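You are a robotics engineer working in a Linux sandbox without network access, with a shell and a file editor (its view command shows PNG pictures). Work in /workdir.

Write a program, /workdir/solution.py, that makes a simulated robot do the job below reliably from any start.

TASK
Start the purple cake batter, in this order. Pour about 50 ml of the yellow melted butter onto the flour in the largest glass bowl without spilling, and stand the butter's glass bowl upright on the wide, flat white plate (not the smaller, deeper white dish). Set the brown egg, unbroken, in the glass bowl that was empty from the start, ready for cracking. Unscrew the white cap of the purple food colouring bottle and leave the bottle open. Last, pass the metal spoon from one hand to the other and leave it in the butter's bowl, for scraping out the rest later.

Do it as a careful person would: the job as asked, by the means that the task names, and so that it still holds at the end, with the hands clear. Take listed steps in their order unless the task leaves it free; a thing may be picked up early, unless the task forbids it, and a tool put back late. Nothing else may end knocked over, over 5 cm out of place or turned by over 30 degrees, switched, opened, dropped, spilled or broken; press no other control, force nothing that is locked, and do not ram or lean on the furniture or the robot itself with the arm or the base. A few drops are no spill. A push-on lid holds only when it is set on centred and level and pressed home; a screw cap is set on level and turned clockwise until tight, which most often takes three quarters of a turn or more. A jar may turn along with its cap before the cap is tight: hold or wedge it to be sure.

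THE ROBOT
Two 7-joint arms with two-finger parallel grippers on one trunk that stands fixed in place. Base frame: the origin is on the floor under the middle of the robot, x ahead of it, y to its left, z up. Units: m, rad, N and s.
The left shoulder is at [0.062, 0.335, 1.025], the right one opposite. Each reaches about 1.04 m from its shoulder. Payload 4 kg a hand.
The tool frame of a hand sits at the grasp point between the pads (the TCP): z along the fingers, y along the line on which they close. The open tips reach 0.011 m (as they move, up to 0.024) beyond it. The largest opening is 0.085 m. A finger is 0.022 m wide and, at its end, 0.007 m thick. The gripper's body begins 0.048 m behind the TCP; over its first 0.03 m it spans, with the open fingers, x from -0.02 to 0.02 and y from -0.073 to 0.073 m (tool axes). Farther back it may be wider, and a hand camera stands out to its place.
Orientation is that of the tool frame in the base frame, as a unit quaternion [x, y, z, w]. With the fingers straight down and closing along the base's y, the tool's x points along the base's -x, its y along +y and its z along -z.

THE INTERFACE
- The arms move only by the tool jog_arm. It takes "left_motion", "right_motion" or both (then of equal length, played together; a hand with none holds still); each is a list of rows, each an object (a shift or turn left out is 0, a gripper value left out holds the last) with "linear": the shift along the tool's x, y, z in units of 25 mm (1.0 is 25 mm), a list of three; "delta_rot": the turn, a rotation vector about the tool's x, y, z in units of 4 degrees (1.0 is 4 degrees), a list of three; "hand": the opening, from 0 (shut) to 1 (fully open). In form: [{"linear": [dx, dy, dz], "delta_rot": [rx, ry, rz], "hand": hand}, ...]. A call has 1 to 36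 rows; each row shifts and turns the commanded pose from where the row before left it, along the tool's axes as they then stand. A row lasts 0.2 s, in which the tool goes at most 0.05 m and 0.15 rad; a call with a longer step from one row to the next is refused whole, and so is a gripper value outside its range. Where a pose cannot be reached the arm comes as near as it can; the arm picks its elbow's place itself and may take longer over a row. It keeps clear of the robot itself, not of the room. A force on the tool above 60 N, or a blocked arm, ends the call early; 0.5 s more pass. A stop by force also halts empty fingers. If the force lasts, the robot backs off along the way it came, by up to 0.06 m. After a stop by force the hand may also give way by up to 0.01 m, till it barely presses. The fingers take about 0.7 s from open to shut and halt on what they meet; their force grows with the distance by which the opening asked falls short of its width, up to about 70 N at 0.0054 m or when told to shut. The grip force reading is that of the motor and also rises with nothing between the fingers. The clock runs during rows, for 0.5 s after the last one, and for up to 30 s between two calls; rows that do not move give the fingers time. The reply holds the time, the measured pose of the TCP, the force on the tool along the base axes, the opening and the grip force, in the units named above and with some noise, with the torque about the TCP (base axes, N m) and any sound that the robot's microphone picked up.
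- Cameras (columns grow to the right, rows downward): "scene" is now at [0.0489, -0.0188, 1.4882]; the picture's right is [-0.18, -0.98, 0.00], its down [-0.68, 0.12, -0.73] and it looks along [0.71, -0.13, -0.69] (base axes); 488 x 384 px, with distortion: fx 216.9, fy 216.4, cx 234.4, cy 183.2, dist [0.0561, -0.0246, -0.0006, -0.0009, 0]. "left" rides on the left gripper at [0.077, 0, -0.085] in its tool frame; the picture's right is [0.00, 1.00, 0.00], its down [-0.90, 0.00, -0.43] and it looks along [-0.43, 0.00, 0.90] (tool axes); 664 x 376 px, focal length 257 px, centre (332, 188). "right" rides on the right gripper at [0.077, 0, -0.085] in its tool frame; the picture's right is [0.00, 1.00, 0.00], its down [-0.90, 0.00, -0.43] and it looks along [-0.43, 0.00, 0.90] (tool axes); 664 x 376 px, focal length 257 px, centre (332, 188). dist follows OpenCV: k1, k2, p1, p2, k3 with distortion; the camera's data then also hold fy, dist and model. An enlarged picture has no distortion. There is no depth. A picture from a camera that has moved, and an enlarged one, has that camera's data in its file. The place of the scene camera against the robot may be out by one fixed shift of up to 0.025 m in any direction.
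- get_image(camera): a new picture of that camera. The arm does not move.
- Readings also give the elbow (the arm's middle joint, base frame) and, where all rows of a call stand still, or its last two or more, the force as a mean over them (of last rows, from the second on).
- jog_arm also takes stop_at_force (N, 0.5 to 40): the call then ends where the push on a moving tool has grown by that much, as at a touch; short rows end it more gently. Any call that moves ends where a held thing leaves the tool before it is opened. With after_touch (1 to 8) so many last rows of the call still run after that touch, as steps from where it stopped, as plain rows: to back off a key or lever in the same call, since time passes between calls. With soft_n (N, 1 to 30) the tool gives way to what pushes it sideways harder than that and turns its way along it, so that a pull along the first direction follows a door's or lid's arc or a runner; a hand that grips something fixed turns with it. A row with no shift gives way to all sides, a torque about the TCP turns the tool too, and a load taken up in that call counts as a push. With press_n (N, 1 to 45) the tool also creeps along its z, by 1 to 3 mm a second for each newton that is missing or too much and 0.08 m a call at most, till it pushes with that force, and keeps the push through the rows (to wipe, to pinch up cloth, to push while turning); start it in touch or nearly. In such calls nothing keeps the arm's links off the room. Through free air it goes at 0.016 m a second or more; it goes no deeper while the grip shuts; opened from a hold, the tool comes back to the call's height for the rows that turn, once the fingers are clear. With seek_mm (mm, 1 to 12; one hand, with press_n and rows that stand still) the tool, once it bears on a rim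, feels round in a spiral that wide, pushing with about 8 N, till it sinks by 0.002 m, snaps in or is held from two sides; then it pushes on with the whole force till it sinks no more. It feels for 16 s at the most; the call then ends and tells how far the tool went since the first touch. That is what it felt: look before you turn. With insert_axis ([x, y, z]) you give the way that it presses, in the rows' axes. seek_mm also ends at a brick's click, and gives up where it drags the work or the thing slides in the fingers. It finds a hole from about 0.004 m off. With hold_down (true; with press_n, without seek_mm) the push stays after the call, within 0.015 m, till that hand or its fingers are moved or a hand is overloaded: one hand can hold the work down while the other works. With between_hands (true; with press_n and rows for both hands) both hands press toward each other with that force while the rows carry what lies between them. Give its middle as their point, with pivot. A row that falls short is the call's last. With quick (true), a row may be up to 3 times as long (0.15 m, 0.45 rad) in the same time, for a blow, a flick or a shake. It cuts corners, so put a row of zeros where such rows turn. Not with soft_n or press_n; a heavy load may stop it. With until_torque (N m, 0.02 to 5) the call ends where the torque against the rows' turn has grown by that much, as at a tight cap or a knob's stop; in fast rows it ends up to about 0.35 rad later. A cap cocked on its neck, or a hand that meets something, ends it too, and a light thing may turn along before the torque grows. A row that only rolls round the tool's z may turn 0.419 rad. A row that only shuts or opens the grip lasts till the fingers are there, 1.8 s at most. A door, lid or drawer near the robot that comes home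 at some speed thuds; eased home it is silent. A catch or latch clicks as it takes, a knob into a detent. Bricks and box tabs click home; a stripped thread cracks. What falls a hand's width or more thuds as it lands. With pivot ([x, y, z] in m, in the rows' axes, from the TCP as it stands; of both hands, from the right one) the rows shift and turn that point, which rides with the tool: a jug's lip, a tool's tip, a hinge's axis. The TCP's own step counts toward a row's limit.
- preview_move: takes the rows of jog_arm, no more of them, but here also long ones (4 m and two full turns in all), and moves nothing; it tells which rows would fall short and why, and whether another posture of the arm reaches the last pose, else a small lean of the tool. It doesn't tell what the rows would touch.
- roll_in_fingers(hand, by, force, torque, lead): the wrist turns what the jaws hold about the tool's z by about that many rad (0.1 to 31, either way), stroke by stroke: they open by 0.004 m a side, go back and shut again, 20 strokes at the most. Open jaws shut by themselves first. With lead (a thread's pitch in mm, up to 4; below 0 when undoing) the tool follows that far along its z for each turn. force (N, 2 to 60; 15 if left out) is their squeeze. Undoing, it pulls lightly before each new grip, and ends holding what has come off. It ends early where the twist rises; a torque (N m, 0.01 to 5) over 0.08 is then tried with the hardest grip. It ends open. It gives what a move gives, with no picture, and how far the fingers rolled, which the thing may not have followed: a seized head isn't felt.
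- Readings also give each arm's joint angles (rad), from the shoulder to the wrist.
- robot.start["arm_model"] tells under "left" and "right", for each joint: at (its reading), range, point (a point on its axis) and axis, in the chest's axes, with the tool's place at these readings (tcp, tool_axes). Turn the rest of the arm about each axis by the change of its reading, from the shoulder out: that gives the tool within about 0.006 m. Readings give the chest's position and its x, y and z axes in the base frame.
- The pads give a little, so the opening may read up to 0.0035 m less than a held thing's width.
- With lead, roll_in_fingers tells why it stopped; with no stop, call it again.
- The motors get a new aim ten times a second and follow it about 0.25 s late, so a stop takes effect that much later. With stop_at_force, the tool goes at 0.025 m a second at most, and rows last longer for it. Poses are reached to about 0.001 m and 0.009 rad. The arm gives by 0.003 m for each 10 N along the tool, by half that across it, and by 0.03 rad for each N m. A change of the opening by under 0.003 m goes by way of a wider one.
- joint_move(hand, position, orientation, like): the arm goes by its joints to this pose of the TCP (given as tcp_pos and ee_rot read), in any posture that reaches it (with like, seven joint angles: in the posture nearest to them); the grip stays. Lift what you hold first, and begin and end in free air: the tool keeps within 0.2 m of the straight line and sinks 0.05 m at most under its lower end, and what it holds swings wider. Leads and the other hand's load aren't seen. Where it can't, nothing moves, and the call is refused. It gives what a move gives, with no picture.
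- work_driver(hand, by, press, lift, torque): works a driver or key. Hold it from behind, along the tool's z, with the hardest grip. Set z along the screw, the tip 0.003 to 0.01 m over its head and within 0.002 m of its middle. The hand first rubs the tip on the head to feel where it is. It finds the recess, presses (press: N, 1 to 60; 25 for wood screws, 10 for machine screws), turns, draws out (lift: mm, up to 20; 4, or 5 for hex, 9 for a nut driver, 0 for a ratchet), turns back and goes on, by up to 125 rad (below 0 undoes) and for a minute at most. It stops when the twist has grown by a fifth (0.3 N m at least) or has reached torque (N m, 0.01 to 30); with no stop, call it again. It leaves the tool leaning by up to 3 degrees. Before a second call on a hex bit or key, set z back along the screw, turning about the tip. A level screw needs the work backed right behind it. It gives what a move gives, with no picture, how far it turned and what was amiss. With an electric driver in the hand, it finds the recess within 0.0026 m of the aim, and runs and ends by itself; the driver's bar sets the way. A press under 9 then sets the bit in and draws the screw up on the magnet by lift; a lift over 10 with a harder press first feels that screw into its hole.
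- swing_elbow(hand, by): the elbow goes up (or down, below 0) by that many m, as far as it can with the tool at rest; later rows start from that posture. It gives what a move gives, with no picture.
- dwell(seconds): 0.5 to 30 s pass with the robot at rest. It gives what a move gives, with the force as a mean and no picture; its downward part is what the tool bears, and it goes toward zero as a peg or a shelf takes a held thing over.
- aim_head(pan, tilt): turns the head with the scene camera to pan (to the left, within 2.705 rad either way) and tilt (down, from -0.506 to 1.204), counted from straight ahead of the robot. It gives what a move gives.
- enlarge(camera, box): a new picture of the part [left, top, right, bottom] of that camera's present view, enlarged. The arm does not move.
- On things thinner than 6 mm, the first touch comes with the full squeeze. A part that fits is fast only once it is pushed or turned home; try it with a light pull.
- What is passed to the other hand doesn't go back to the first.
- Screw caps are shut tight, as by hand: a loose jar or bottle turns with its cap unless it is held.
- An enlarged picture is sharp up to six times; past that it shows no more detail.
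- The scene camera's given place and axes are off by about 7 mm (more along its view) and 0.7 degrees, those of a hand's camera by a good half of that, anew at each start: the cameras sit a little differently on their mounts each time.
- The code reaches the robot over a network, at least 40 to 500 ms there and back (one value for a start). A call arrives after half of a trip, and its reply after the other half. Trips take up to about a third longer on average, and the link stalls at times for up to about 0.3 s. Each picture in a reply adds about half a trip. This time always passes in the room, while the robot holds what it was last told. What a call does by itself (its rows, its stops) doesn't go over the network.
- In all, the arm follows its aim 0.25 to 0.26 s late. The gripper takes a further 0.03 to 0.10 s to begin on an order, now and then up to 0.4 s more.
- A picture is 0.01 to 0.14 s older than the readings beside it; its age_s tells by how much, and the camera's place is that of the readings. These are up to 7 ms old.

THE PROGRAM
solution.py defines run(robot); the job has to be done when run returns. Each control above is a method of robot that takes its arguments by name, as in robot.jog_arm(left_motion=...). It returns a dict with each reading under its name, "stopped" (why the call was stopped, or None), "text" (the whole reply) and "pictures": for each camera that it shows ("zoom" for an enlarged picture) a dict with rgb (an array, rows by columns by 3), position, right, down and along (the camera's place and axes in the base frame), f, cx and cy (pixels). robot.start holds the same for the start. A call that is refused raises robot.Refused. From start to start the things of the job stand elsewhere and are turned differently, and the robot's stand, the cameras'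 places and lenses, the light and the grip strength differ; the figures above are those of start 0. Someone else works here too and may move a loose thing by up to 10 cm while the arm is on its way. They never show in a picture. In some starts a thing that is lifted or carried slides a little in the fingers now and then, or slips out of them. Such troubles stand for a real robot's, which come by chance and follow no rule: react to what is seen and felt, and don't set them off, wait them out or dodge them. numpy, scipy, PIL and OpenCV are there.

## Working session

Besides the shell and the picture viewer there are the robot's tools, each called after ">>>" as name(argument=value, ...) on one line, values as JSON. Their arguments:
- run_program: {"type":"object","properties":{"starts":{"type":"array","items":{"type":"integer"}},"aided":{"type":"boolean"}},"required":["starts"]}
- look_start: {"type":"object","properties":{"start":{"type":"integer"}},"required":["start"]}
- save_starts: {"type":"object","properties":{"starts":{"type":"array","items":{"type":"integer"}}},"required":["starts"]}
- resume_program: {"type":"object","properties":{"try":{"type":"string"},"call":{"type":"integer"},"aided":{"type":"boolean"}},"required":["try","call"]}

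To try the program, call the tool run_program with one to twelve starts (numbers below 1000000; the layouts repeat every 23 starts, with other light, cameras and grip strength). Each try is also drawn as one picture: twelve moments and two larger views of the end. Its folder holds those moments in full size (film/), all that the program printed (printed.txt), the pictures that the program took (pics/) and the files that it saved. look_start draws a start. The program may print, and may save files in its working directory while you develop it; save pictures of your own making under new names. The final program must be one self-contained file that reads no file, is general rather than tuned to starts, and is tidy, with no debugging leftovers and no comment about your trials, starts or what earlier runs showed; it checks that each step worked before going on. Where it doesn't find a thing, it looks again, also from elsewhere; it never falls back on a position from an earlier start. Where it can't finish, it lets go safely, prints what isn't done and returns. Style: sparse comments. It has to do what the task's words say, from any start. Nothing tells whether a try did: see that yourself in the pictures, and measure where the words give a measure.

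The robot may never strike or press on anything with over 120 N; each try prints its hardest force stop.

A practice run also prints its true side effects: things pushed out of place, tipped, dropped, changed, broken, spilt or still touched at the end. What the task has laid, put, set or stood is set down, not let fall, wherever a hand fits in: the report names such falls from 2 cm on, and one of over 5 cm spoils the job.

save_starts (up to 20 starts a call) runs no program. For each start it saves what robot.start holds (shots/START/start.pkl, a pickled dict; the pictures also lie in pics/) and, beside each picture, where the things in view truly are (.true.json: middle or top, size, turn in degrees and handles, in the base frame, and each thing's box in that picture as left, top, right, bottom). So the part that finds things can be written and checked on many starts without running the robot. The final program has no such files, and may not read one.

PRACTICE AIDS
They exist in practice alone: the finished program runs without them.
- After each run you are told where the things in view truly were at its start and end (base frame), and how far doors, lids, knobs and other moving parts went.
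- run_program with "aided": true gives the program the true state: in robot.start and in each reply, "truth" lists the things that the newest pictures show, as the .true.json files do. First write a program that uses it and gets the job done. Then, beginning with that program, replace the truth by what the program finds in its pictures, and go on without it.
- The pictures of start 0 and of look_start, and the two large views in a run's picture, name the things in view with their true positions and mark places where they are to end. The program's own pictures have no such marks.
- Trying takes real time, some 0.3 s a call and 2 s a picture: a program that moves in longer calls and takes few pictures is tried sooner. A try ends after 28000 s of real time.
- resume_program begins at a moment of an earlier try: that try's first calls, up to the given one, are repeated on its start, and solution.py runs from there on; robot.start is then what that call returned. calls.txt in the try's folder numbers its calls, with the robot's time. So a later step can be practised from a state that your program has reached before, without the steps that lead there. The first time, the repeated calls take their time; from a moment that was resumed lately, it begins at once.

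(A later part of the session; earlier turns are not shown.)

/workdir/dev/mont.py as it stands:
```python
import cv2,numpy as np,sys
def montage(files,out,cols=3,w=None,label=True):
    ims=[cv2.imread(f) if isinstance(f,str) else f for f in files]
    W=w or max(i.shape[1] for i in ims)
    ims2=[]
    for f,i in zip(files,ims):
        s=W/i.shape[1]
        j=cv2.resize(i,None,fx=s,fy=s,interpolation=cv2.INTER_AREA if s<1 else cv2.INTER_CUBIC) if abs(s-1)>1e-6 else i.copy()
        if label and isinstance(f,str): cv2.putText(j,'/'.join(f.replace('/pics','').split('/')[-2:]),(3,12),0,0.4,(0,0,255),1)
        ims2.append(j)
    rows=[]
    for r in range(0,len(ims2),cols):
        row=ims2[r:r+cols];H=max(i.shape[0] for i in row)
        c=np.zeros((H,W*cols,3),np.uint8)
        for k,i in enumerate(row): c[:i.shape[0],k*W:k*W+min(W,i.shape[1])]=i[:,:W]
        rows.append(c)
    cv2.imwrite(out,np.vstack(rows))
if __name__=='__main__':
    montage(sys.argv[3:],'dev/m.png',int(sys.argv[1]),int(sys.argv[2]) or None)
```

```bash
cd /workdir && cat dev/src/f_job.py
```

```text
# ---------------------------------------------------------------- handling

def difference(a, b):
    return np.dot(a.gap(b), (1, 0.3))


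def nearest(poses, pose):
    return min(poses, key=lambda other: difference(other, pose))


class Hands:
    """Finding, taking and setting down."""

    def __init__(self, robot):
        self.rig = Rig(robot)
        self.bench = Bench(self.rig)
        self.planner = Planner(self.rig, self.bench)

    def nearer(self, name):
        return "left" if self.bench.pose(name).p[1] > 0 else "right"

    def aim(self, hand, point, distance, roll=0.0):
        """Points the hand's camera at a point from above."""
        away = self.rig.away(hand, point)
        leans = [(abs(lean - 0.4), downward(away, lean) @ turn(roll * Z)) for lean in (0.1, 0.4, 0.6, 0.8)]
        self.planner.go(hand, [(cost, [Pose(point, R).backed(distance)]) for cost, R in leans])

    def find(self, name, *cameras):
        """Looks for a thing where it was, then with the arms out of the way, then from elsewhere."""
        bench = self.bench
        if bench.locate(name, *cameras):
            return
        if name not in bench.held:
            for hand in HANDS:
                self.planner.park(hand)
            if bench.locate(name, "scene") or bench.note(name, bench.scan()):
                return
            if any(self.search(hand, name) for hand in HANDS if not bench.load(hand)):
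                return
        raise Trouble(f"the {name} is not to be seen")

    def search(self, hand, name):
        """Looks over the hand's half of the table with its camera."""
        bench = self.bench
        for x, y in ((0.45, 0.1), (0.7, 0.1), (0.7, 0.4), (0.45, 0.45)):
            self.aim(hand, np.array([x, y * SIDE[hand], bench.table]), 0.28)
            found = bench.note(name, [bench.view(hand)])
            if found:
                break
        self.planner.park(hand)
        return found

    def survey(self):
        """Measures the cameras' offsets on the bowls' rims, then finds all things."""
        rig, bench = self.rig, self.bench

        def rims(views, slack, near=None):
            found = [(view, name, find_rim(view, name, bench.table, near and near[name], slack))
                     for view in views for name in near or RIMS]
            return [(view, name, *rim) for view, name, rim in found if rim]

        def places(sightings):
            return {name: centre for _, name, centre, _ in sorted(sightings, key=lambda s: len(s[3]))}

        for hand in HANDS:
            self.planner.park(hand)
        rig.call("aim_head", pan=0, tilt=0.85)
        before = places(rims(bench.scan(), 0.04))
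        for _ in range(3):
            if not before:
                raise Trouble("no bowl is to be seen")
            sightings = []
            for hand in HANDS:
                target = max(before.values(), key=lambda p: SIDE[hand] * p[1])
                for distance, roll in ((0.3, 0), (0.15, 1.3), (0.19, -1.3)):
                    self.aim(hand, at_height(target, bench.table + 0.06), distance, roll)
                    sightings += rims([bench.view(hand)], 0.016, before)
                self.planner.park(hand)
            views = bench.scan()
            sightings += rims(views, 0.04)
            after = places(s for s in sightings if s[0].name == "scene")
            still = {name for name in after if name in before and norm((after[name] - before[name])[:2]) < 0.012}
            before = after
            if len(still) == len(after):
                break
        sightings = [s for s in sightings if s[1] in still and norm((s[2] - after[s[1]])[:2]) < 0.08]
        bench.table, bench.mounts = calibrate(sightings)
        views = [View(view.picture, bench.mounts.get("scene"), view.name, view.spheres) for view in views]
        for name in ("plate", *RIMS, "egg", "bottle", "spoon"):
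            if not bench.note(name, views):
                self.find(name)
        bench.map_table(views)

    def home_in(self, hand, name, grasps, grasp, camera, hover):
        """Corrects the approach in two looks; returns the grasp, or None where the thing is gone from it."""
        for distance in (hover, 0.06):
            seen = self.bench.locate(name, camera, "scene")
            planned, grasp = grasp, nearest([g for _, g in grasps(self.bench.pose(name))], grasp)
            shift, twist = planned.gap(grasp)
            print("TAKE", name, distance, seen, round(shift, 4), round(twist, 3))  # DEBUG
            if not seen or shift > 0.025 or twist > 0.3:
                return None
            self.rig.move(hand, grasp.backed(distance), grasp.backed(0.06), speed=0.1)
        return grasp

    def reach_for(self, hand, name, grasps, width, camera=None, hover=0.12):
        """Brings the open fingers round a thing, wherever it is moved; grasps(pose) gives (preference, tool pose)."""
        rig, bench = self.rig, self.bench
        camera = camera or hand
        blocked, doubted = [], []
        rig.grip(hand, width)
        for attempt in range(5):
            self.find(name, *((camera, "scene") if attempt else ("scene", camera)))
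            options = [(cost + 2 * sum(norm(grasp.p - p) < 0.012 for p in blocked), [grasp.backed(hover), grasp])
                       for cost, grasp in grasps(bench.pose(name))]
            start, grasp = self.planner.go(hand, options, [name])
            grasp = self.home_in(hand, name, grasps, grasp, camera, hover)
            place = bench.pose(name).p
            if grasp and rig.feel(hand, grasp, 4, speed=0.025):
                blocked.append(grasp.p)
            elif grasp:
                # The fingers now hide much of the thing, so one doubt about each place is enough.
                if any(norm(place - p) < 0.004 for p in doubted) or not bench.has_moved(name, 0.007, camera, "scene"):
                    return
                print("DOUBT", name, place, bench.pose(name).p)  # DEBUG
                doubted.append(place)
            tool = rig.pose(hand)
            rig.move(hand, tool.backed(max(0, (tool.p - start.p) @ start.R[:, 2])), speed=0.1)
        raise Trouble(f"the {name} could not be reached")

    def close_on(self, hand, name, width=0.0):
        self.rig.pinch(hand, width)
        if not self.rig.gripping(hand):
            raise Trouble(f"the {hand} hand missed the {name}")

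    def lift(self, hand, name, height):
        self.bench.pick_up(hand, name)
        self.rig.move(hand, self.rig.pose(hand).shifted(height * Z), speed=0.08, ease=2)
        self.check_grip(hand)

    def check_grip(self, hand):
        if not self.rig.gripping(hand):
            raise Trouble(f"the {self.bench.load(hand)} slipped out")

    def check_load(self, hand):
        """Makes sure that the hand still holds its thing, and sees how, where that matters."""
        name = self.bench.load(hand)
        self.check_grip(hand)
        self.bench.locate(name, *{"butter": (hand, hand), "spoon": ("scene", hand)}.get(name, ()))

    def bring_over(self, hand, target, options, cameras):
        """Carries the load to the best of options(), following the target when it is moved; returns that option."""
        bench = self.bench
        bench.locate(target, "scene")
        for attempt in range(4):
            before = bench.pose(target)
            chosen = self.planner.go(hand, options(), [target, "plate"])
            self.check_load(hand)
            seen = bench.locate(target, *cameras)
            if (seen or attempt > 1) and before.gap(bench.pose(target))[0] < 0.025:
                return chosen
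            if not seen:
                self.find(target)
        raise Trouble(f"the {target} does not stay in its place")

    def set_down(self, hand, target, places, rise, width):
        """Lowers the held thing by touch and lets go; places() gives (preference, its pose) on or in the target."""
        rig, bench = self.rig, self.bench
        name = bench.load(hand)

        def options():
            tools = [(cost, bench.tool_for(name, place)) for cost, place in places()]
            return [(cost, [tool.shifted(rise * Z), tool.shifted(0.012 * Z)]) for cost, tool in tools]

        for attempt in range(4):
            if target:
                self.bring_over(hand, target, options, (hand, "scene"))
            else:
                self.planner.go(hand, options())
                self.check_load(hand)
            above = nearest([poses[0] for _, poses in options()], rig.pose(hand))
            shift, twist = above.gap(rig.pose(hand))
            print("PUT", name, shift, twist)  # DEBUG
            if shift > 0.03:
                continue
            if shift > 0.002 or twist > 0.02:
                rig.move(hand, above, speed=0.06, spin=0.3)
            down = above.shifted(-rise * Z)
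            touched = (rig.feel(hand, down.shifted(0.012 * Z), 2, speed=0.025)
                       or rig.feel(hand, down.shifted(-0.03 * Z), 2, speed=0.009))
            print("TOUCH", touched, rig.pose(hand).p[2] - down.p[2], rig.state["stopped"])  # DEBUG
            self.check_grip(hand)
            missed = target and attempt < 2 and bench.has_moved(target, 0.015, "scene", hand)
            if touched and not missed and rig.pose(hand).p[2] < down.p[2] + 0.025:
                self.let_go(hand, width)
                return
            rig.move(hand, above, speed=0.06)
        raise Trouble(f"the {name} could not be set down")

    def let_go(self, hand, width, back=0.08):
        rig, name = self.rig, self.bench.load(hand)
        if name:
            self.bench.put_down(name)
        rig.grip(hand, width)
        rig.glide(hand, rig.pose(hand).backed(back), speed=0.08)

    def free_spots(self, name, near, room):
        """(preference, point) on bare table round a point."""
        bench = self.bench
        others = np.vstack([bench.clutter, *bench.solids([name])])
        spots = []
        for distance in (0, 0.07, 0.1, 0.14, 0.19, 0.25, 0.32):
            for point in circle(at_height(near, bench.table), distance, count=int(120 * distance) + 1):
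                free = clearance(np.array([[*point + 0.01 * Z, 0]]), others)
                if free > room and distance_outside(point[None, :2], bench.edge)[0] < -room:
                    spots.append((4 * distance + shortfall(free, room + 0.06) * 4, point))
        return spots


# ---------------------------------------------------------------- the job

TRIES = 6
POUR_ML = 50
HEAD_TILT = deg(3)
THREAD_PITCH = 0.003
UPRIGHT_REACH = 0.645
EASY_SPAN = 0.7
SPOON_SLOPE = deg(30)


class Job(Hands):

    def __init__(self, robot):
        super().__init__(robot)
        self.butter_at_first = 0
        self.bowl_home = self.bottle_home = self.turner = self.taker = None
        self.retries = 0

    # The butter

    def hold_bowl(self):
        """Pinches the rim at its side, with the pads flat on the wall and the lean that suits the pour."""
        rig, bench = self.rig, self.bench
        if "butter" in bench.held:
            return bench.held["butter"][0]
        hand = self.nearer("butter")
        radius, height = RIMS["butter"]

        def pinch(bowl, yaw, side, lean):
            rim = bowl.p + (height + 0.002) * Z + radius * heading(yaw + side * np.pi / 2)
            return Pose(rim, turn(-side * deg(14) * heading(yaw)) @ downward(yaw, lean))

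        def pour_cost(lean):
            grip = pinch(upright(0 * Z, 0), 0, SIDE[hand], lean).inverse()
            ways = self.pour_ways(hand, grip, deg(20), deg(60))
            return min(10, *(cost + self.planner.own_cost(hand, poses, ["butter"])[0] for cost, poses in ways))

        leans = [(pour_cost(lean) + lean, lean) for lean in deg([15, 23, 31, 38])]
        print("LEANS", np.round(leans, 2)[:, 0])  # DEBUG

        def grasps(bowl):
            for swing, side, (cost, lean) in itertools.product(np.arange(-1.2, 1.3, 0.3), (1, -1), leans):
                grasp = pinch(bowl, rig.away(hand, bowl.p) + swing, side, lean)
                stretch = norm(rig.chain[hand].span(grasp.shifted(0.1 * Z))) - EASY_SPAN
                yield cost + 0.5 * abs(swing) + (side != SIDE[hand]) + 30 * max(stretch, 0), grasp

        for attempt in range(3):
            self.reach_for(hand, "butter", grasps, 0.035)
            self.close_on(hand, "butter")
            standing = gauge_butter(bench.shown_by["butter"], bench.pose("butter"))
            self.butter_at_first = max(self.butter_at_first, standing or 0)
            print("FIRST", self.butter_at_first, np.degrees(angle_between(rig.pose(hand).R[:, 2], -Z)))  # DEBUG
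            bench.locate("butter", hand)
            self.bowl_home = bench.pose("butter").p
            start, wall = rig.pose(hand), rig.opening(hand)
            self.lift(hand, "butter", 0.05)
            print("WALL", wall, rig.opening(hand))  # DEBUG
            if attempt == 2 or rig.opening(hand) > 0.75 * wall:
                return hand
            # The fingers have closed further, so the bowl has slid toward their tips.
            rig.feel(hand, start, 6, speed=0.015)
            self.let_go(hand, 0.035)
            bench.at["butter"] = upright(self.bowl_home, self.bowl_home[2])

    def bowl_facing(self, point, yaw, grip=None):
        """The level pose of the held bowl with its foot at this point and the hand's camera toward yaw."""
        grip = grip or self.bench.held["butter"][1]
        return upright(point, point[2], yaw - bearing(grip.R.T @ X))

    def butter_left(self, hand):
        """Holds the bowl level near the place that it came from, and reads the ml in it."""
        rig, bench = self.rig, self.bench

        def is_level():
            self.check_load(hand)
            return angle_between(bench.pose("butter").R[:, 2], Z) < deg(2.5)

        for attempt in range(5):
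            if attempt or not is_level():
                inward = -heading(rig.away(hand, self.bowl_home))
                levels = [(abs(swing) + 8 * rise + 10 * nearer,
                           self.bowl_facing(self.bowl_home + rise * Z + nearer * inward, rig.yaw(hand) + swing))
                          for swing in (0.2 * attempt, -0.5, 0.5) for rise in (0.07, 0.11)
                          for nearer in (0, 0.07, 0.14)]
                self.planner.go(hand, [(cost, [bench.tool_for("butter", bowl)]) for cost, bowl in levels])
                if not is_level():
                    continue
            rig.wait(1)
            bowl = bench.pose("butter")
            ml = gauge_butter(bench.view(hand, "butter", bowl.p + 0.015 * Z, 0.06), bowl)
            print("BUTTER", ml)  # DEBUG
            if ml is not None:
                return ml
        raise Trouble("the butter's level is not to be seen")

    def pour_ways(self, hand, grip, first, last):
        """(preference, tool poses) that tilt the bowl toward the hand, with its lip over the flour."""
        radius, height = RIMS["butter"]
        mixing = self.bench.pose("mixing").p

        def tilted(yaw, short, angle):
            under_lip = max(0.012, height * np.cos(angle) - 0.028 * np.sin(angle))
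< truncated lines 325-355 >
...in range(4):
            if left < wanted + 6:
                break
            self.tip(hand, tilt, tilt_that_leaves(left) - deg(17))
            left = self.butter_left(hand)
            tilt += 0.6 * (tilt_that_leaves(wanted) - tilt_that_leaves(left))
        if left > wanted + 8:
            raise Trouble("too little butter has run out")
        print(f"Poured about {self.butter_at_first - left:.0f} ml of butter.")

    def stand_bowl(self):
        bench = self.bench
        hand = self.hold_bowl()
        yaw = self.rig.yaw(hand)

        def places():
            return [(0.4 * abs(swing), self.bowl_facing(bench.pose("plate").p + PLATE_FLOOR * Z, yaw + swing))
                    for swing in np.arange(-1.5, 1.6, 0.3)]

        self.set_down(hand, "plate", places, 0.045, 0.035)
        self.find("butter", hand, "scene")
        self.planner.park(hand)
        bench.has_moved("plate", 0.015, "scene")
        if not bench.stands_in(bench.pose("butter").p, "plate", 0.035):
            raise Trouble("the butter's bowl does not stand on the plate")

    # The egg

    def egg_in_bowl(self, *cameras):
        self.find("empty", *cameras)
        self.find("egg", *cameras)
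        return self.bench.stands_in(self.bench.pose("egg").p, "empty", 0.055)

    def set_egg(self):
        rig, bench = self.rig, self.bench
        hand = self.nearer("empty")

        def grasps(egg):
            away = rig.away(hand, egg.p)
            for swing, lean in itertools.product(np.arange(-1.8, 1.9, 0.45), (0.15, 0.4, 0.6)):
                R = turn(-lean * heading(away + np.pi / 2)) @ downward(away + swing)
                lengthwise = (R[:, 1] @ egg.R[:, 2]) ** 2
                yield 0.3 * abs(swing) + 3 * (lean - 0.15) + 5 * lengthwise, Pose(egg.p, R).backed(0.0085)

        def places():
            bowl = bench.pose("empty").p
            for swing, lean in itertools.product(np.arange(-2.0, 2.1, 0.4), (0, 0.3)):
                R = turn(-lean * heading(rig.away(hand, bowl) + np.pi / 2)) @ turn(swing * Z) @ bench.pose("egg").R
                rise = EGG_WIDTH / 2 + abs(R[2, 2]) * (EGG_LENGTH - EGG_WIDTH - 0.004) / 2
                yield 0.3 * abs(swing) + 8 * lean, Pose(bowl + (BOWL_FLOOR + rise) * Z, R)

        if "egg" not in bench.held:
            if self.retries and self.egg_in_bowl("scene", hand):
                return
            self.reach_for(hand, "egg", grasps, 0.075)
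            # An egg on its end topples at a touch from one side, so both fingers meet it in one move.
            stands = bench.pose("egg").R[2, 2] > 0.5
            self.close_on(hand, "egg", EGG_WIDTH - 0.004 if stands else EGG_LENGTH - 0.002)
            self.lift(hand, "egg", 0.04)
        self.set_down(hand, "empty", places, RIMS["empty"][1] + 0.022, rig.opening(hand) + 0.013)
        rig.grip(hand, FULL_OPENING)
        if not self.egg_in_bowl(hand, "scene"):
            raise Trouble("the egg is not in its bowl")
        self.planner.park(hand)

    # The bottle

    def hold_bottle(self, hand):
        """Grips the standing bottle from the hand's own side."""
        rig, bench = self.rig, self.bench

        def grasps(bottle):
            for swing in deg(np.arange(10, 121, 10)):
                for cost, lean, height in ((0, 78, 0.051), (0.6, 74, 0.047)):
                    R = downward(-SIDE[hand] * swing, deg(lean))
                    yield cost + 0.8 * abs(swing - deg(60)), Pose(bottle.p + height * Z, R).backed(0.01)

        self.reach_for(hand, "bottle", grasps, 0.07, hover=0.1)
        self.close_on(hand, "bottle")
        tool = rig.pose(hand)
        bench.at["bottle"] = bench.at["bottle"].shifted(-(tool.inverse() @ bench.at["bottle"]).p[1] * tool.R[:, 1])

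    def shift_bottle(self, hand, shifts):
        """Stands the gripped bottle elsewhere, by the best of these (preference, shift)."""
        rig, bench = self.rig, self.bench
        tool, foot = rig.pose(hand), bench.pose("bottle").p
        places = [(cost + 2 * abs(swing), tool.turned(swing * Z, foot).shifted(shift))
                  for cost, shift in shifts for swing in (0, -0.25, 0.25)]
        try:
            self.lift(hand, "bottle", 0.005)
            self.planner.go(hand, [(cost, [place.shifted(0.005 * Z), place]) for cost, place in places])
            self.check_grip(hand)
        finally:
            rig.feel(hand, rig.pose(hand).raised_to(tool.p[2] - 0.006), 3, speed=0.009)
            bench.put_on_table("bottle")

    def unscrew(self, hand):
        """Turns the cap stroke by stroke till a light pull takes it off."""
        rig, bench = self.rig, self.bench
        cap = bench.pose("bottle").p + CAP_FOOT * Z
        along = bearing(rig.pose(OTHER[hand]).R[:, 2])
        options = []
        for flip, swing, stroke in itertools.product((0, np.pi), (0, -0.2, 0.2), deg([100, 70])):
            yaws = along + flip + swing + np.linspace(-stroke / 2, stroke / 2, 5)
            arc = [Pose(cap + 0.0245 * Z, downward(yaw)) for yaw in yaws]
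            options.append((2 * abs(swing) - 2 * stroke, [arc[0].shifted(0.032 * Z), *arc, arc[-1].shifted(0.032 * Z)]))
        rig.grip(hand, 0.044)
        arc = self.planner.go(hand, options, ["bottle"])[1:-1]
        stroke = arc[0].gap(arc[-1])[1]
        if rig.feel(hand, arc[0], 4, speed=0.025):
            raise Trouble("the fingers met the cap")
        for count in range(10):
            turns = (count + np.linspace(0, 1, len(arc))) * stroke / (2 * np.pi)
            path = [pose.shifted(min(t, 1) * THREAD_PITCH * Z) for pose, t in zip(arc, turns)]
            if count:
                rig.move(hand, *[pose.raised_to(path[0].p[2]) for pose in arc[::-1]])
            self.close_on(hand, "cap")
            if rig.glide(hand, *path[1:], spin=0.55):
                raise Trouble("the cap's turn was stopped")
            if turns[-1] > 0.5 and not rig.feel(hand, rig.pose(hand).shifted(0.012 * Z), 5):
                bench.capped = False
                bench.held["cap"] = (hand, arc[-1].inverse() @ upright(cap, cap[2]))
                rig.move(hand, arc[-1].shifted(0.032 * Z), speed=0.06)
                return
            rig.grip(hand, 0.044)
        raise Trouble("the cap does not come off")

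    def lay_cap(self, hand):
        cap, home = self.bench.pose("cap"), self.bottle_home
        places = [(cost + 0.3 * abs(swing), Pose(spot, turn(swing * Z) @ cap.R))
                  for cost, spot in self.free_spots("cap", home, 0.045) if norm(spot - home) > 0.06
                  for swing in (0, -0.9, 0.9, -1.7)]
        self.set_down(hand, None, lambda: places, 0.04, 0.045)
        self.planner.park(hand)

    def bottle_is_open(self):
        bench = self.bench
        self.find("bottle", "scene")
        neck = bench.pose("bottle").p + CAP_FOOT * Z
        bench.capped = not whiteness(bench.view("scene", point=neck, half=0.08), neck) < 0.4
        return not bench.capped

    def take_cap_off(self):
        """One hand holds the bottle, within the other's reach from straight above."""
        rig, bench = self.rig, self.bench
        self.find("bottle", "scene")
        self.turner = self.nearer("bottle")
        self.hold_bottle(OTHER[self.turner])
        bottle = bench.pose("bottle").p
        self.bottle_home = bottle if self.bottle_home is None else self.bottle_home
        beyond = norm((bottle - rig.chain[self.turner].shoulder)[:2]) - UPRIGHT_REACH
        if beyond > 0:
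            away = rig.away(self.turner, bottle)
            self.shift_bottle(OTHER[self.turner], [(abs(a), -(beyond + 0.015) / np.cos(a) * heading(away + a))
                                                   for a in (0, -0.4, 0.4, -0.8, 0.8)])
        self.unscrew(self.turner)

    def open_bottle(self):
        rig, bench = self.rig, self.bench
        for hand in HANDS:
            if not bench.load(hand):
                self.planner.park(hand)
        if "cap" not in bench.held and (self.bottle_home is None or not self.bottle_is_open()):
            self.take_cap_off()
        if "cap" in bench.held:
            self.lay_cap(self.turner)
        holder = OTHER[self.turner]
        if 0.025 < norm(self.bottle_home - bench.pose("bottle").p) < 0.2 and self.retries < TRIES - 1:
            if not rig.gripping(holder):
                self.hold_bottle(holder)
            self.shift_bottle(holder, [(0, self.bottle_home - bench.pose("bottle").p)])
        if rig.gripping(holder):
            self.let_go(holder, 0.07)
            self.planner.park(holder)
        if not self.bottle_is_open():
            raise Trouble("the cap is still on the bottle")

    # The spoon

    def hold_spoon(self, hand, along):
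        """Takes the lying spoon by its handle at one of these points along it, the first if it can."""
        def grasps(spoon):
            for (x, _, height), flip, lean in itertools.product(spoon_edge(along), (0, np.pi), (0, -0.25, 0.25)):
                tool = Pose(spoon.apply([x, 0, height]), downward(bearing(spoon.R[:, 0]) + flip, lean))
                cost = 60 * abs(x - along[0]) + 0.2 * flip + 4 * abs(lean)
                yield cost, tool.backed(0.027 + 0.011 * abs(lean) - height)

        self.reach_for(hand, "spoon", grasps, 0.035)
        self.close_on(hand, "spoon")
        self.lift(hand, "spoon", 0.04)

    @staticmethod
    def end_grasps(spoon):
        """From behind the handle's end, with the pads on its flat faces."""
        return [(0, spoon @ Pose(np.array([-0.075, 0, 0.0035]), axes(X + 0.11 * Z, side * Y))) for side in (1, -1)]

    def present_spoon(self, giver):
        """Holds the spoon out with its handle's end toward the other hand."""
        bench, taker = self.bench, OTHER[giver]
        self.rig.grip(taker, 0.045)
        self.check_grip(giver)
        options = []
        for x, y, rise, yaw in itertools.product((0.44, 0.52), (0.0, 0.1), (0.08, 0.13, 0.18), deg([90, 65])):
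            R = turn(SIDE[giver] * yaw * Z) @ turn(deg(25) * Y)
            spoon = Pose(np.array([x, SIDE[giver] * y, bench.table + rise]), R)
            reach = min(self.planner.own_cost(taker, [grasp.backed(0.1), grasp], ["spoon", giver])[0]
                        for _, grasp in self.end_grasps(spoon))
            options.append((reach + 8 * rise + 2 * y + 0.5 * (np.pi / 2 - yaw), [bench.tool_for("spoon", spoon)]))
        self.planner.go(giver, options)
        self.check_grip(giver)

    def pass_spoon(self):
        bench = self.bench
        taker = self.taker or self.nearer("butter")
        giver = OTHER[taker]
        if not self.taker:
            if "spoon" not in bench.held:
                self.hold_spoon(giver, (0.01, -0.017))
            self.present_spoon(giver)
            self.reach_for(taker, "spoon", self.end_grasps, 0.045, camera="scene", hover=0.1)
            self.close_on(taker, "spoon")
            bench.pick_up(taker, "spoon")
            self.taker = taker
            self.let_go(giver, 0.035, back=0.06)
        self.planner.park(giver)

    def leave_spoon(self):
        bench, hand = self.bench, self.taker

        def places():
            bowl = bench.pose("butter").p
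            for yaw in -SIDE[hand] * deg(np.arange(-60, 121, 15)):
                R = turn(yaw * Z) @ turn(SPOON_SLOPE * Y)
                tip = bowl + 0.016 * heading(yaw) + 0.005 * Z
                yield 0.5 * abs(yaw + SIDE[hand] * deg(65)), Pose(tip - R @ [0.08, 0, 0.001], R)

        if "spoon" not in bench.held:
            self.hold_spoon(hand, (-0.05, -0.025))
        self.check_load(hand)
        self.set_down(hand, "butter", places, RIMS["butter"][1] + 0.02, 0.045)
        self.planner.park(hand)
        bowl, spoon = bench.pose("butter").p, bench.pose("spoon")
        view = bench.view("scene", point=spoon.p, half=0.14)
        frame = Pose(bowl, axes(spoon.R[:, 0], spoon.R[:, 1]))
        rests = [spoon.turned(-a * spoon.R[:, 1], bowl) for a in (0, 0.06, 0.12)]
        if not any(match_spoon(view, rest, frame, (0.015, 0.021, 0.45)) for rest in rests):
            raise Trouble("the spoon is not in the butter's bowl")

    # The whole

    def recover(self):
        """Forgets what has slipped out, and draws empty hands back."""
        rig, bench = self.rig, self.bench
        for hand in HANDS:
            name = bench.load(hand)
            if name:
                try:
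                    self.check_load(hand)
                    continue
                except Trouble:
                    bench.put_on_table(name)
            rig.grip(hand, min(rig.opening(hand) + 0.025, FULL_OPENING))
            if rig.pose(hand).p[2] < bench.table + 0.16:
                rig.glide(hand, rig.pose(hand).backed(0.07), speed=0.08)

    def put_aside(self, hand):
        bench, name = self.bench, self.bench.load(hand)
        pose = bench.pose(name)
        if name == "butter":
            pose = self.bowl_facing(pose.p, self.rig.yaw(hand))
        solid = pose.place(SOLIDS[name])
        depth = pose.p[2] - np.min(solid[:, 2] - solid[:, 3])
        places = [(cost + abs(swing), Pose(spot + depth * Z, turn(swing * Z) @ pose.R))
                  for cost, spot in self.free_spots(name, pose.p, 0.07) for swing in (0, -0.7, 0.7)]
        self.set_down(hand, None, lambda: places, 0.06, self.rig.opening(hand) + 0.025)

    def give_up(self):
        """Sets down what the hands still hold and draws them clear."""
        for hand in HANDS:
            try:
                self.recover()
                if self.bench.load(hand):
                    self.put_aside(hand)
                self.planner.park(hand)
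            except (Trouble, ValueError) as trouble:
                print(f"The {hand} hand could not be cleared: {trouble}")

    def attempt(self, title, step):
        """Tries a step a few times, each time with other choices; tells whether it worked."""
        for count in range(TRIES):
            self.retries, self.planner.scatter = count, 0.7 * min(count, 3)
            try:
                if count:
                    self.recover()
                step()
                return True
            except (Trouble, ValueError) as trouble:
                print(f"Trying to {title}: {trouble}")
        return False

    def do(self):
        steps = [("find the things", self.survey),
                 ("pour the butter", self.pour_butter),
                 ("stand its bowl on the plate", self.stand_bowl),
                 ("set the egg in the empty bowl", self.set_egg),
                 ("open the bottle", self.open_bottle),
                 ("pass the spoon", self.pass_spoon),
                 ("leave the spoon in the butter's bowl", self.leave_spoon)]
        for done, (title, step) in enumerate(steps):
            if not self.attempt(title, step):
                self.give_up()
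                print("Not done:", "; ".join(title for title, _ in steps[done:]))
                return
        print("All done.")


def run(robot):
    Job(robot).do()
```

```bash
cd /workdir && cat dev/src/b_rig.py; cat dev/src/e_bench.py
```

```text
# ---------------------------------------------------------------- the robot

FULL_OPENING = 0.085
ROW_SHIFT, ROW_TURN = 0.025, deg(4)
TRUNK = np.vstack([beads([0.02, -0.3, 0.93], [0.02, 0.3, 0.93], 0.11, 9),
                   beads([-0.04, 0, 1.1], [-0.04, 0, 1.5], 0.13, 5)])


def hand_spheres(width):
    """The hand at this opening, with its camera and wrist, in the tool frame."""
    half, tip = width / 2, np.interp(width, [0, 0.042, 0.065, 0.085], [0.024, 0.022, 0.0175, 0.011])
    side = np.array([[x, half + 0.005, tip - z, 0.0075] for x in (-0.005, 0.005) for z in (0.007, 0.016, 0.025, 0.034)]
                    + [[0, half + 0.013, tip - 0.046, 0.016], [0, half + 0.027, tip - 0.051, 0.017],
                       [0, 0.6 * half + 0.039, -0.048, 0.018], [0, 0.25 * half + 0.049, -0.068, 0.018],
                       [0, 0.55 * half + 0.013, -0.05, 0.019], [0, 0.03, -0.08, 0.025], [0.058, 0.025, -0.151, 0.028]])
    middle = [[0, 0, -0.075, 0.03], [-0.04, 0, -0.1, 0.026], [0.082, 0, -0.097, 0.021], [0.055, 0, -0.11, 0.018]]
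    wrist = np.vstack([beads(-0.115 * Z, -0.155 * Z, 0.042, 3), beads(-0.19 * Z, -0.31 * Z, 0.047, 5)])
    return np.vstack([side, side * [1, -1, 1, 1], middle, wrist])


class Rig:
    """The robot's controls in terms of poses."""

    def __init__(self, robot):
        self.robot = robot
        self.state = dict(robot.start)
        chest = Pose(np.array(self.state["chest position"]), np.array(self.state["chest axes"]).T)
        self.chain = {hand: Chain(self.state["arm_model"][hand], chest) for hand in HANDS}

    def call(self, name, **arguments):
        try:
            reply = getattr(self.robot, name)(**arguments)
        except self.robot.Refused as refusal:
            raise Trouble(f"{name} was refused: {refusal}") from refusal
        self.state.update(reply)
        return reply

    def pose(self, hand):
        rotation = Rotation.from_quat(self.state[hand + "_ee_rot"])
        return Pose(np.array(self.state[hand + "_tcp_pos"]), rotation.as_matrix())

    def yaw(self, hand):
        """The heading of the hand's camera side."""
        return bearing(self.pose(hand).R[:, 0])

    def joints(self, hand):
        return np.array(self.state[hand + "_joint angles"])

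    def opening(self, hand):
        return self.state[hand + "_opening"]

    def squeeze(self, hand):
        return self.state[hand + "_grip_force"]

    def gripping(self, hand):
        """Whether the fingers hold something; their force lapses for a moment where it slides."""
        for _ in range(2):
            if self.squeeze(hand) <= 3:
                self.wait(0.8)
        return self.opening(hand) > 0.001 and self.squeeze(hand) > 3

    def away(self, hand, point):
        """The heading from the hand's shoulder to a point."""
        return bearing(point - self.chain[hand].shoulder)

    def jog(self, hand, rows, **options):
        return self.call("jog_arm", **{hand + "_motion": rows}, **options)["stopped"]

    def glide(self, hand, *goals, speed=0.2, spin=0.65, ease=1, **options):
        """Goes through the poses on straight lines; returns why the robot stopped early, if it did."""
        path = [self.pose(hand)]
        path += sample_path([*path, *goals], 0.2 * speed, 0.2 * spin, ease)
        steps = [a.inverse() @ b for a, b in zip(path, path[1:])]
        rows = [{"linear": (s.p / ROW_SHIFT).tolist(), "delta_rot": (turn_of(s.R) / ROW_TURN).tolist()} for s in steps]
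        for first in range(0, len(rows), 36):
            stopped = self.jog(hand, rows[first:first + 36], **options)
            if stopped:
                return stopped
        return None

    def move(self, hand, *goals, **options):
        """A glide that has to arrive."""
        for _ in range(2):
            stopped = self.glide(hand, *goals, **options)
            shift, twist = self.pose(hand).gap(goals[-1])
            if stopped or shift > 0.03 or twist > 0.2:
                break
            if shift < 0.0035 and twist < 0.03:
                return
            goals = goals[-1:]
        raise Trouble(f"the {hand} hand did not arrive: {stopped or 'it fell short'}")

    def feel(self, hand, goal, force, speed=0.01):
        """Creeps toward the goal; tells whether the hand met something."""
        return bool(self.glide(hand, goal, speed=speed, ease=0, stop_at_force=force))

    def grip(self, hand, width):
        self.jog(hand, [{"hand": float(np.clip(width / FULL_OPENING, 0, 1))}])

    def pinch(self, hand, width):
        """Closes to this width, and on in small steps till the fingers hold lightly."""
        for _ in range(10):
            self.grip(hand, width)
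            if self.squeeze(hand) > 8 or width <= 0:
                return
            width -= 0.0031 if self.squeeze(hand) < 1.5 else 0.0013

    def wait(self, seconds):
        self.call("dwell", seconds=seconds)

    def swing(self, hand, goal, like):
        self.call("joint_move", hand=hand, position=goal.p.tolist(),
                  orientation=Rotation.from_matrix(goal.R).as_quat().tolist(), like=list(map(float, like)))


# ---------------------------------------------------------------- keeping track of the things

class Bench:
    """Where the things are, and how to look for them."""

    def __init__(self, rig):
        self.rig = rig
        self.table = TABLE_HEIGHT
        self.mounts = {}
        self.at = {}
        self.held = {}
        self.shown_by = {}
        self.capped = True
        self.clutter = np.zeros((0, 4))
        self.edge = None
        self.overview = None

    def pose(self, name):
        if name in self.held:
            hand, grip = self.held[name]
            return self.rig.pose(hand) @ grip
        return self.at[name]

    def settle(self, name, pose):
        if name in self.held:
            hand = self.held[name][0]
            self.held[name] = (hand, self.rig.pose(hand).inverse() @ pose)
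        else:
            self.at[name] = pose

    def load(self, hand):
        return next((name for name, (holder, _) in self.held.items() if holder == hand), None)

    def tool_for(self, name, pose):
        """The pose of the hand that brings its load to this pose."""
        return pose @ self.held[name][1].inverse()

    def pick_up(self, hand, name):
        self.held[name] = (hand, self.rig.pose(hand).inverse() @ self.pose(name))
        self.at.pop(name, None)

    def put_down(self, name):
        self.at[name] = self.pose(name)
        del self.held[name]

    def put_on_table(self, name):
        self.put_down(name)
        self.at[name] = upright(self.at[name].p, self.table)

    def solids(self, but=()):
        return [self.pose(name).place(SOLIDS[name]) for name in (*self.at, *self.held) if name not in but]

    def arm(self, hand):
        rig = self.rig
        links = rig.chain[hand].links(rig.joints(hand))
        return np.vstack([rig.pose(hand).place(hand_spheres(rig.opening(hand))), links])

    def stands_in(self, point, name, radius):
        return name in self.at and norm((point[:2] - self.at[name].p[:2])) < radius

    def floor_at(self, point):
        if self.stands_in(point, "plate", 0.06):
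            return self.table + PLATE_FLOOR
        return self.table

    def view(self, camera, showing=None, point=None, half=None):
        """A new picture, with the robot and its loads masked; with a point, enlarged to that much (m) round it."""
        loads = [self.pose(name).place(SOLIDS[name]) for name in self.held if name != showing]
        hiding = np.vstack([self.arm(hand) for hand in HANDS] + loads)
        mount = self.mounts.get(camera)
        if camera == "scene" and point is not None and self.overview is not None:
            whole = self.overview
            whole.mount = mount or whole.mount
        else:
            whole = View(self.rig.call("get_image", camera=camera)["pictures"][camera], mount, camera, hiding)
        if camera == "scene":
            self.overview = whole
        if point is None:
            return whole
        reach = np.minimum(half / whole.pixel_size(point) * whole.size / whole.size[1], whole.size / 2)
        middle = np.clip(whole.project(point), reach, whole.size - reach)
        box = np.concatenate([middle - reach, middle + reach]).round().astype(int).tolist()
        return View(self.rig.call("enlarge", camera=camera, box=box)["pictures"]["zoom"], mount, camera, hiding)

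    def scan(self):
        """The whole worktop, enlarged in three parts."""
        return [self.view("scene", point=np.array([0.55, y, self.table + 0.02]), half=0.27) for y in (0.33, 0, -0.33)]

    def sight(self, name, view, near):
        """(score, pose) of a thing in one picture."""
        if name in self.held:
            if name == "spoon":
                return match_spoon(view, self.pose(name), self.rig.pose(self.held[name][0]), (0.024, 0.024, 0.6))
            return match_bowl(view, self.pose(name))
        if name in RIMS:
            return find_bowl(view, name, self.floor_at, near)
        if name == "egg":
            return find_egg(view, self.floor_at, near)
        if name == "bottle":
            return find_bottle(view, self.table, near, self.capped)
        return {"plate": find_plate, "spoon": find_spoon}[name](view, self.table, near)

    def note(self, name, views, near=None):
        """Takes a thing's pose from the picture that shows it best; tells whether any did."""
        sights = [(self.sight(name, view, near), view) for view in views]
        found = best_of([(*sight, view) for sight, view in sights if sight], 0)
        if not found:
            return False
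        _, pose, self.shown_by[name] = found
        self.settle(name, pose)
        return True

    def locate(self, name, *cameras):
        """Looks for a thing round its last known place, with one camera after the other."""
        if name not in self.at and name not in self.held:
            return False
        near = self.pose(name).p
        half = 0.13 if name in self.held else 0.2
        return any(self.note(name, [self.view(camera, name, near if camera == "scene" else None, half)], near)
                   for camera in cameras)

    def has_moved(self, name, distance, *cameras):
        """Whether a partly hidden thing is seen that far from its known pose; if not, that pose stays."""
        known = self.pose(name)
        if self.locate(name, *cameras) and known.gap(self.pose(name))[0] > distance:
            return True
        self.settle(name, known)
        return False

    def map_table(self, views):
        """The table's outline, and the other things on it as low obstacles."""
        cell = 8
        bare = seen = 0
        for view in views:
            known = np.vstack([view.spheres, *self.solids()]) + [0, 0, 0, 0.006]
            plan = Plan(View(view.picture, view.mount, view.name, known), self.table + 0.01, WORKTOP[0], (0.48, 0.8))
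            wood = (plan.read(view.plain) < 0.55) & (np.abs(plan.read(view.red)) < 0.08)
            bare, seen = np.maximum(bare, wood * plan.seen), np.maximum(seen, plan.seen)
        bare, seen = (ndimage.uniform_filter(share.astype(float), cell)[::cell, ::cell] for share in (bare, seen))
        points = plan.points[::cell, ::cell]
        self.edge = hull(points[ndimage.binary_opening(bare > 0.9, iterations=2)][:, :2])
        taken = points[seen - bare > 0.3]
        taken = taken[distance_outside(taken[:, :2], self.edge) < -0.01]
        self.clutter = np.column_stack([taken + 0.022 * Z, np.full(len(taken), 0.012)])


# ---------------------------------------------------------------- finding a way

def shortfall(room, wanted):
    return float(np.clip(1 - room / wanted, 0, 1.5)) ** 2


class Planner:
    """Chooses among poses and ways by the room that they leave, to the things and in the joints."""
    SWING_COST = 2.5
    PACES = {None: {}, "butter": dict(speed=0.11, spin=0.4, ease=3)}

    def __init__(self, rig, bench):
        self.rig, self.bench = rig, bench
        self.chance = np.random.default_rng(0)
        self.scatter = 0.0

    def rate(self, hand, q, poses, but=(), allowed=0):
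        """How awkward a path is (inf where it cannot be done), and the joint angles at its end."""
        path = poses[:1] + (sample_path(poses, 0.015, 0.1) if len(poses) > 1 else [])
        track = self.rig.chain[hand].track(q, path[:-1:2] + path[-1:])
        if not track:
            return np.inf, q
        cost, spare = self.room(hand, path, track, but)
        return np.inf if np.any(spare < allowed) else cost, track[-1]

    def room(self, hand, path, track, but=()):
        """The cost of a path, and what it has to spare in the joints, over the table, to the robot and the things."""
        bench, chain = self.bench, self.rig.chain[hand]
        margin = min(map(chain.margin, track))
        tool, load = hand_spheres(self.rig.opening(hand)), bench.load(hand)
        hands = np.vstack([pose.place(tool) for pose in path])
        carried = [(pose @ bench.held[load][1]).place(SOLIDS[load]) for pose in path if load]
        links = np.array([chain.links(q) for q in track[::-2]])
        moving = np.vstack([hands, *carried, *links])
        low = moving[moving[:, 2] - moving[:, 3] < bench.table + 0.14]
        gaps = [clearance(low, solid) for solid in bench.solids([*but, load])]
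        to_robot = clearance(hands, TRUNK)
        if OTHER[hand] not in but:
            to_robot = min(to_robot, clearance(moving, bench.arm(OTHER[hand])))
        cost = 6 * sum(shortfall(gap, 0.025) for gap in gaps) + 3 * shortfall(to_robot, 0.035)
        cost += 3 * shortfall(clearance(np.vstack(links[:, 3:]), TRUNK), 0.035)
        cost += min(shortfall(clearance(low, bench.clutter), 0.02), 2.5)
        cost += 5 * shortfall(margin, 0.4) + 0.7 * shortfall(min(abs(q[5]) for q in track), 0.35)
        height = np.min(hands[:, 2] - hands[:, 3]) - bench.table
        return cost, np.array([(margin - 0.02) / 10, height + 0.005, to_robot, *gaps]) - 0.001

    def own_cost(self, hand, poses, but=()):
        """The cost of a path from the posture that suits it best, and that posture."""
        rated = [(self.rate(hand, q, poses, but)[0], q) for q in self.rig.chain[hand].postures(poses[0])]
        return min(rated, key=lambda r: r[0], default=(np.inf, None))

    def routes(self, hand, goal):
        start = self.rig.pose(hand)
        yield (0.5 if start.p[2] < min(goal.p[2], self.bench.table + 0.16) - 0.01 else 0.0), [goal]
        for extra, rise, round_about in ((0.05, 0, False), (0.15, 0.035, False), (0.3, 0.08, False), (0.4, 0.03, True),
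                                         (0.5, 0.14, False), (0.7, 0.12, True)):
            height = max(start.p[2], goal.p[2]) + rise
            up, over = self.aloft(hand, start, height), self.aloft(hand, goal, height)
            middle = (up.p + over.p) / 2
            if not round_about:
                yield extra, [up, over, goal]
            elif self.bench.load(hand) not in ("butter", "bottle"):
                yield extra, [up, Pose(middle, downward(self.rig.away(hand, middle), 0.2)), over, goal]

    def aloft(self, hand, pose, height):
        """The pose raised to at least that height, and drawn in if the arm needs it."""
        chain = self.rig.chain[hand]
        reach = max(0.7, norm(chain.span(pose)))
        pose = pose.raised_to(max(pose.p[2], height))
        for _ in range(20):
            if norm(chain.span(pose)) > reach:
                pose = pose.shifted(-0.01 * heading(bearing(chain.span(pose))))
        return pose

    def choose(self, hand, options, but=()):
        """Of (preference, poses) options the best one: its poses, and a route to them or a posture to swing into."""
        rig = self.rig
        best, least = None, np.inf
        # From a tight place any way will do that makes it no tighter.
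        allowed = np.minimum(0, self.room(hand, [rig.pose(hand)], [rig.joints(hand)])[1] - 0.002)
        options = [(preference + self.scatter * self.chance.random(), poses) for preference, poses in options]
        rated = []
        for preference, poses in sorted(options, key=lambda o: o[0]):
            if len(rated) > 3 and preference > sorted(r[0] for r in rated)[3]:
                break
            own, posture = self.own_cost(hand, poses, but)
            rated.append((preference + own, preference, poses, posture))
        for bound, preference, poses, posture in sorted(rated, key=lambda r: r[0]):
            if bound + 0.3 >= least:
                break
            if not self.bench.load(hand) and bound + self.SWING_COST < least:
                best, least = (poses, None, posture), bound + self.SWING_COST
            for extra, route in self.routes(hand, poses[0]):
                if bound + extra >= least:
                    continue
                way, q = self.rate(hand, rig.joints(hand), [rig.pose(hand), *route], allowed=allowed)
                total = preference + extra + way + (self.rate(hand, q, poses, but)[0] if way < least else 0)
                if total < least:
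                    best, least = (poses, route, None), total
        print("PLAN", hand, len(options), len(rated), round(least, 2), best and ("swing" if best[1] is None else len(best[1])))  # DEBUG
        if best is None:
            raise Trouble(f"the {hand} hand finds no way")
        return best

    def go(self, hand, options, but=()):
        """Brings the hand to the first pose of the best option; returns that option's poses."""
        rig = self.rig
        poses, route, posture = self.choose(hand, options, but)
        if route is None:
            height = self.bench.table + 0.25
            for _ in range(3):
                if rig.pose(hand).p[2] < height - 0.03 and rig.glide(hand, self.aloft(hand, rig.pose(hand), height)):
                    raise Trouble(f"the {hand} hand was stopped on its way up")
            rig.swing(hand, self.aloft(hand, poses[0], height), posture)
            route = poses[:1]
        rig.move(hand, *route, **self.PACES.get(self.bench.load(hand), dict(speed=0.14, ease=2)))
        return poses

    def park(self, hand):
        """Takes the hand out of the scene camera's view of the things; a load keeps its tilt."""
        side, tool, table = SIDE[hand], self.rig.pose(hand), self.bench.table
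        if self.bench.load(hand):
            rests = [(abs(swing), Pose(np.array([0.42, 0.55 * side, table + 0.2]), turn(swing * Z) @ tool.R))
                     for swing in (0, -0.6, 0.6, -1.2, 1.2)]
        else:
            rests = [(0, Pose(np.array([0.4, 0.68 * side, table + 0.3]), downward(0.3 * side, 0.22)))]
        shift, twist = tool.gap(rests[0][1])
        if shift > 0.02 or twist > 0.1:
            self.go(hand, [(cost, [rest]) for cost, rest in rests])
```

```bash
cd /workdir && sed -n 115,160p runs/037_start92023/calls.txt | cut -c1-250; ls runs/037_start92023/; ls runs/037_start92023/film; ls runs/037_start92023/pics | grep png | sed -n 60,110p | tr '\n' ' '; grep -n "spoon\|SPOON" dev/src/d_things.py dev/src/c_view.py dev/src/a_geom.py
```

```text
115 246.5 s jog_arm
116 250.4 s jog_arm
117 251.9 s jog_arm
118 256.2 s jog_arm
119 258.3 s jog_arm
120 259.8 s jog_arm
121 263.2 s jog_arm
122 265.3 s jog_arm
123 268.1 s jog_arm
124 269.4 s jog_arm
125 271.4 s jog_arm
126 276.3 s jog_arm
127 277.8 s jog_arm
128 279.9 s jog_arm
129 285.7 s jog_arm
130 286.1 s enlarge
131 286.7 s enlarge
132 288.2 s jog_arm
133 288.6 s enlarge
134 294.5 s jog_arm
135 294.9 s get_image
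136 297.2 s jog_arm
137 297.6 s get_image
138 299.0 s jog_arm
139 302.3 s jog_arm
140 302.7 s get_image
141 304.7 s jog_arm
142 306.6 s jog_arm
143 308.1 s jog_arm
144 311.3 s jog_arm
145 312.8 s jog_arm
146 314.8 s jog_arm
147 316.3 s jog_arm
148 317.6 s jog_arm
149 318.0 s enlarge
150 321.1 s jog_arm
151 321.5 s get_image
152 322.1 s enlarge
153 323.6 s jog_arm
154 324.0 s get_image
155 324.6 s enlarge
156 330.6 s jog_arm
157 330.9 s enlarge
158 337.5 s jog_arm
159 337.9 s get_image
160 338.5 s enlarge
calls.txt
film
film.png
pics
printed.txt
solution.py
00_0s.png
01_26s.png
02_57s.png
03_98s.png
04_125s.png
05_156s.png
06_198s.png
07_250s.png
08_311s.png
09_411s.png
10_516s.png
11_636s.png
183_left.png 184_zoom.png 186_left.png 187_zoom.png 190_zoom.png 192_left.png 193_zoom.png 195_left.png 196_zoom.png 198_zoom.png 202_left.png 203_zoom.png 205_left.png 206_zoom.png 208_left.png 209_zoom.png 211_left.png 212_zoom.png 214_left.png 215_zoom.png 218_left.png 219_zoom.png 225_zoom.png 227_left.png 228_zoom.png 230_left.png 231_zoom.png 234_zoom.png 237_left.png 238_zoom.png 240_left.png 241_zoom.png 243_left.png 244_zoom.png 246_left.png 247_zoom.png 250_zoom.png 252_left.png 253_zoom.png 255_left.png 256_zoom.png 258_zoom.png 259_zoom.png 260_zoom.png 261_zoom.png 264_left.png 265_zoom.png 267_left.png 268_zoom.png 274_zoom.png 276_left.png dev/src/d_things.py:19:# Along the spoon, half its width there, and the height of its edge as it lies.
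dev/src/d_things.py:20:SPOON_SIDE = np.array([[-94.5, 2, 2], [-90, 5.3, 2.5], [-60, 5.5, 6], [-20, 4, 10], [15, 3, 15], [27, 3.5, 15],
dev/src/d_things.py:23:SPOON = np.vstack([SPOON_SIDE, SPOON_SIDE[::-1] * [1, -1, 1]])
dev/src/d_things.py:24:SPOON_SCOOP = 0.062
dev/src/d_things.py:27:def spoon_edge(along):
dev/src/d_things.py:28:    return np.column_stack([along] + [np.interp(along, SPOON_SIDE[:, 0], SPOON_SIDE[:, k]) for k in (1, 2)])
dev/src/d_things.py:47:    "spoon": np.array([[x, 0, z - 0.002, max(y, 0.007)] for x, y, z in spoon_edge(np.linspace(-0.09, 0.085, 18))]),
dev/src/d_things.py:203:def find_spoon(view, table, near):
dev/src/d_things.py:204:    """The pose of the lying spoon: its middle on the table, x toward its scoop."""
dev/src/d_things.py:209:    line = spoon_edge(np.linspace(-0.085, 0.015, 20)) * [1, 0, 1] - [SPOON_SCOOP, 0, 0.011]
dev/src/d_things.py:216:        guesses.append((score.max(), [*(scoop - SPOON_SCOOP * heading(angle))[:2], angle]))
dev/src/d_things.py:221:                                     lambda x: [view.project(upright(x, table, x[2]).apply(SPOON))],
dev/src/d_things.py:227:def match_spoon(view, guess, frame, spans):
dev/src/d_things.py:228:    """The spoon near a guess, shifted along the frame's x and z and turned about its y by up to these spans."""
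dev/src/d_things.py:229:    edge = spoon_edge(np.linspace(-0.088, 0.09, 30))
dev/src/a_geom.py:1:"""Start the cake batter: pour the butter, place the egg, open the colouring, hand over the spoon."""
```

```bash
cd /workdir && grep -H "slipped\|left the tool\|missed the" runs/03*/printed.txt runs/02[5-9]*/printed.txt runs/01[27]*/printed.txt | cut -c1-190
```

```text
runs/030_start34513/printed.txt:Trying to pass the spoon: the left hand did not arrive: stopped in row 5 (left hand): the held thing left the tool; the commanded pose is now the measured one
runs/030_start34513/printed.txt:Trying to pass the spoon: the left hand did not arrive: stopped in row 8 (left hand): the held thing left the tool; the commanded pose is now the measured one
runs/030_start34518/printed.txt:Trying to pass the spoon: the left hand missed the spoon
runs/030_start34518/printed.txt:Trying to pass the spoon: the left hand did not arrive: stopped in row 5 (left hand): the held thing left the tool; the commanded pose is now the measured one
runs/030_start34522/printed.txt:Trying to pour the butter: the right hand did not arrive: stopped in row 4 (right hand): the held thing left the tool; the commanded pose is now the measured 
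runs/035_start69022/printed.txt:Trying to pass the spoon: the left hand did not arrive: stopped in row 9 (left hand): the held thing left the tool; the commanded pose is now the measured one
runs/036_start92003/printed.txt:Trying to leave the spoon in the butter's bowl: the spoon slipped out
runs/036_start92005/printed.txt:Trying to pass the spoon: the left hand did not arrive: stopped in row 35 (left hand): the held thing left the tool; the commanded pose is now the measured on
runs/036_start92007/printed.txt:Trying to pass the spoon: the spoon slipped out
runs/037_start92018/printed.txt:Trying to pass the spoon: the spoon slipped out
runs/037_start92023/printed.txt:Trying to pass the spoon: the left hand did not arrive: stopped in row 8 (left hand): the held thing left the tool; the commanded pose is now the measured one
runs/037_start92023/printed.txt:Trying to pass the spoon: the left hand missed the spoon
runs/025_start34510/printed.txt:Trying to pour the butter: the butter slipped out
runs/017_start14/printed.txt:Trying to pass the spoon: the spoon slipped out
runs/017_start20/printed.txt:Trying to pour the butter: the right hand did not arrive: stopped in row 6 (right hand): the held thing left the tool; the commanded pose is now the measured one
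```

```bash
cd /workdir && ls runs/037_start92023/pics | grep png | sed -n 45,62p | tr '\n' ' '; P=runs/037_start92023/pics; python3 dev/mont.py 3 520 $(ls $P/*.png | sed -n 48,59p)
```

```text
110_zoom.png 114_left.png 115_left.png 118_zoom.png 120_zoom.png 122_right.png 125_right.png 128_right.png 160_zoom.png 161_zoom.png 163_zoom.png 165_left.png 168_left.png 171_left.png 181_zoom.png 183_left.png 184_zoom.png 186_left.png 
```

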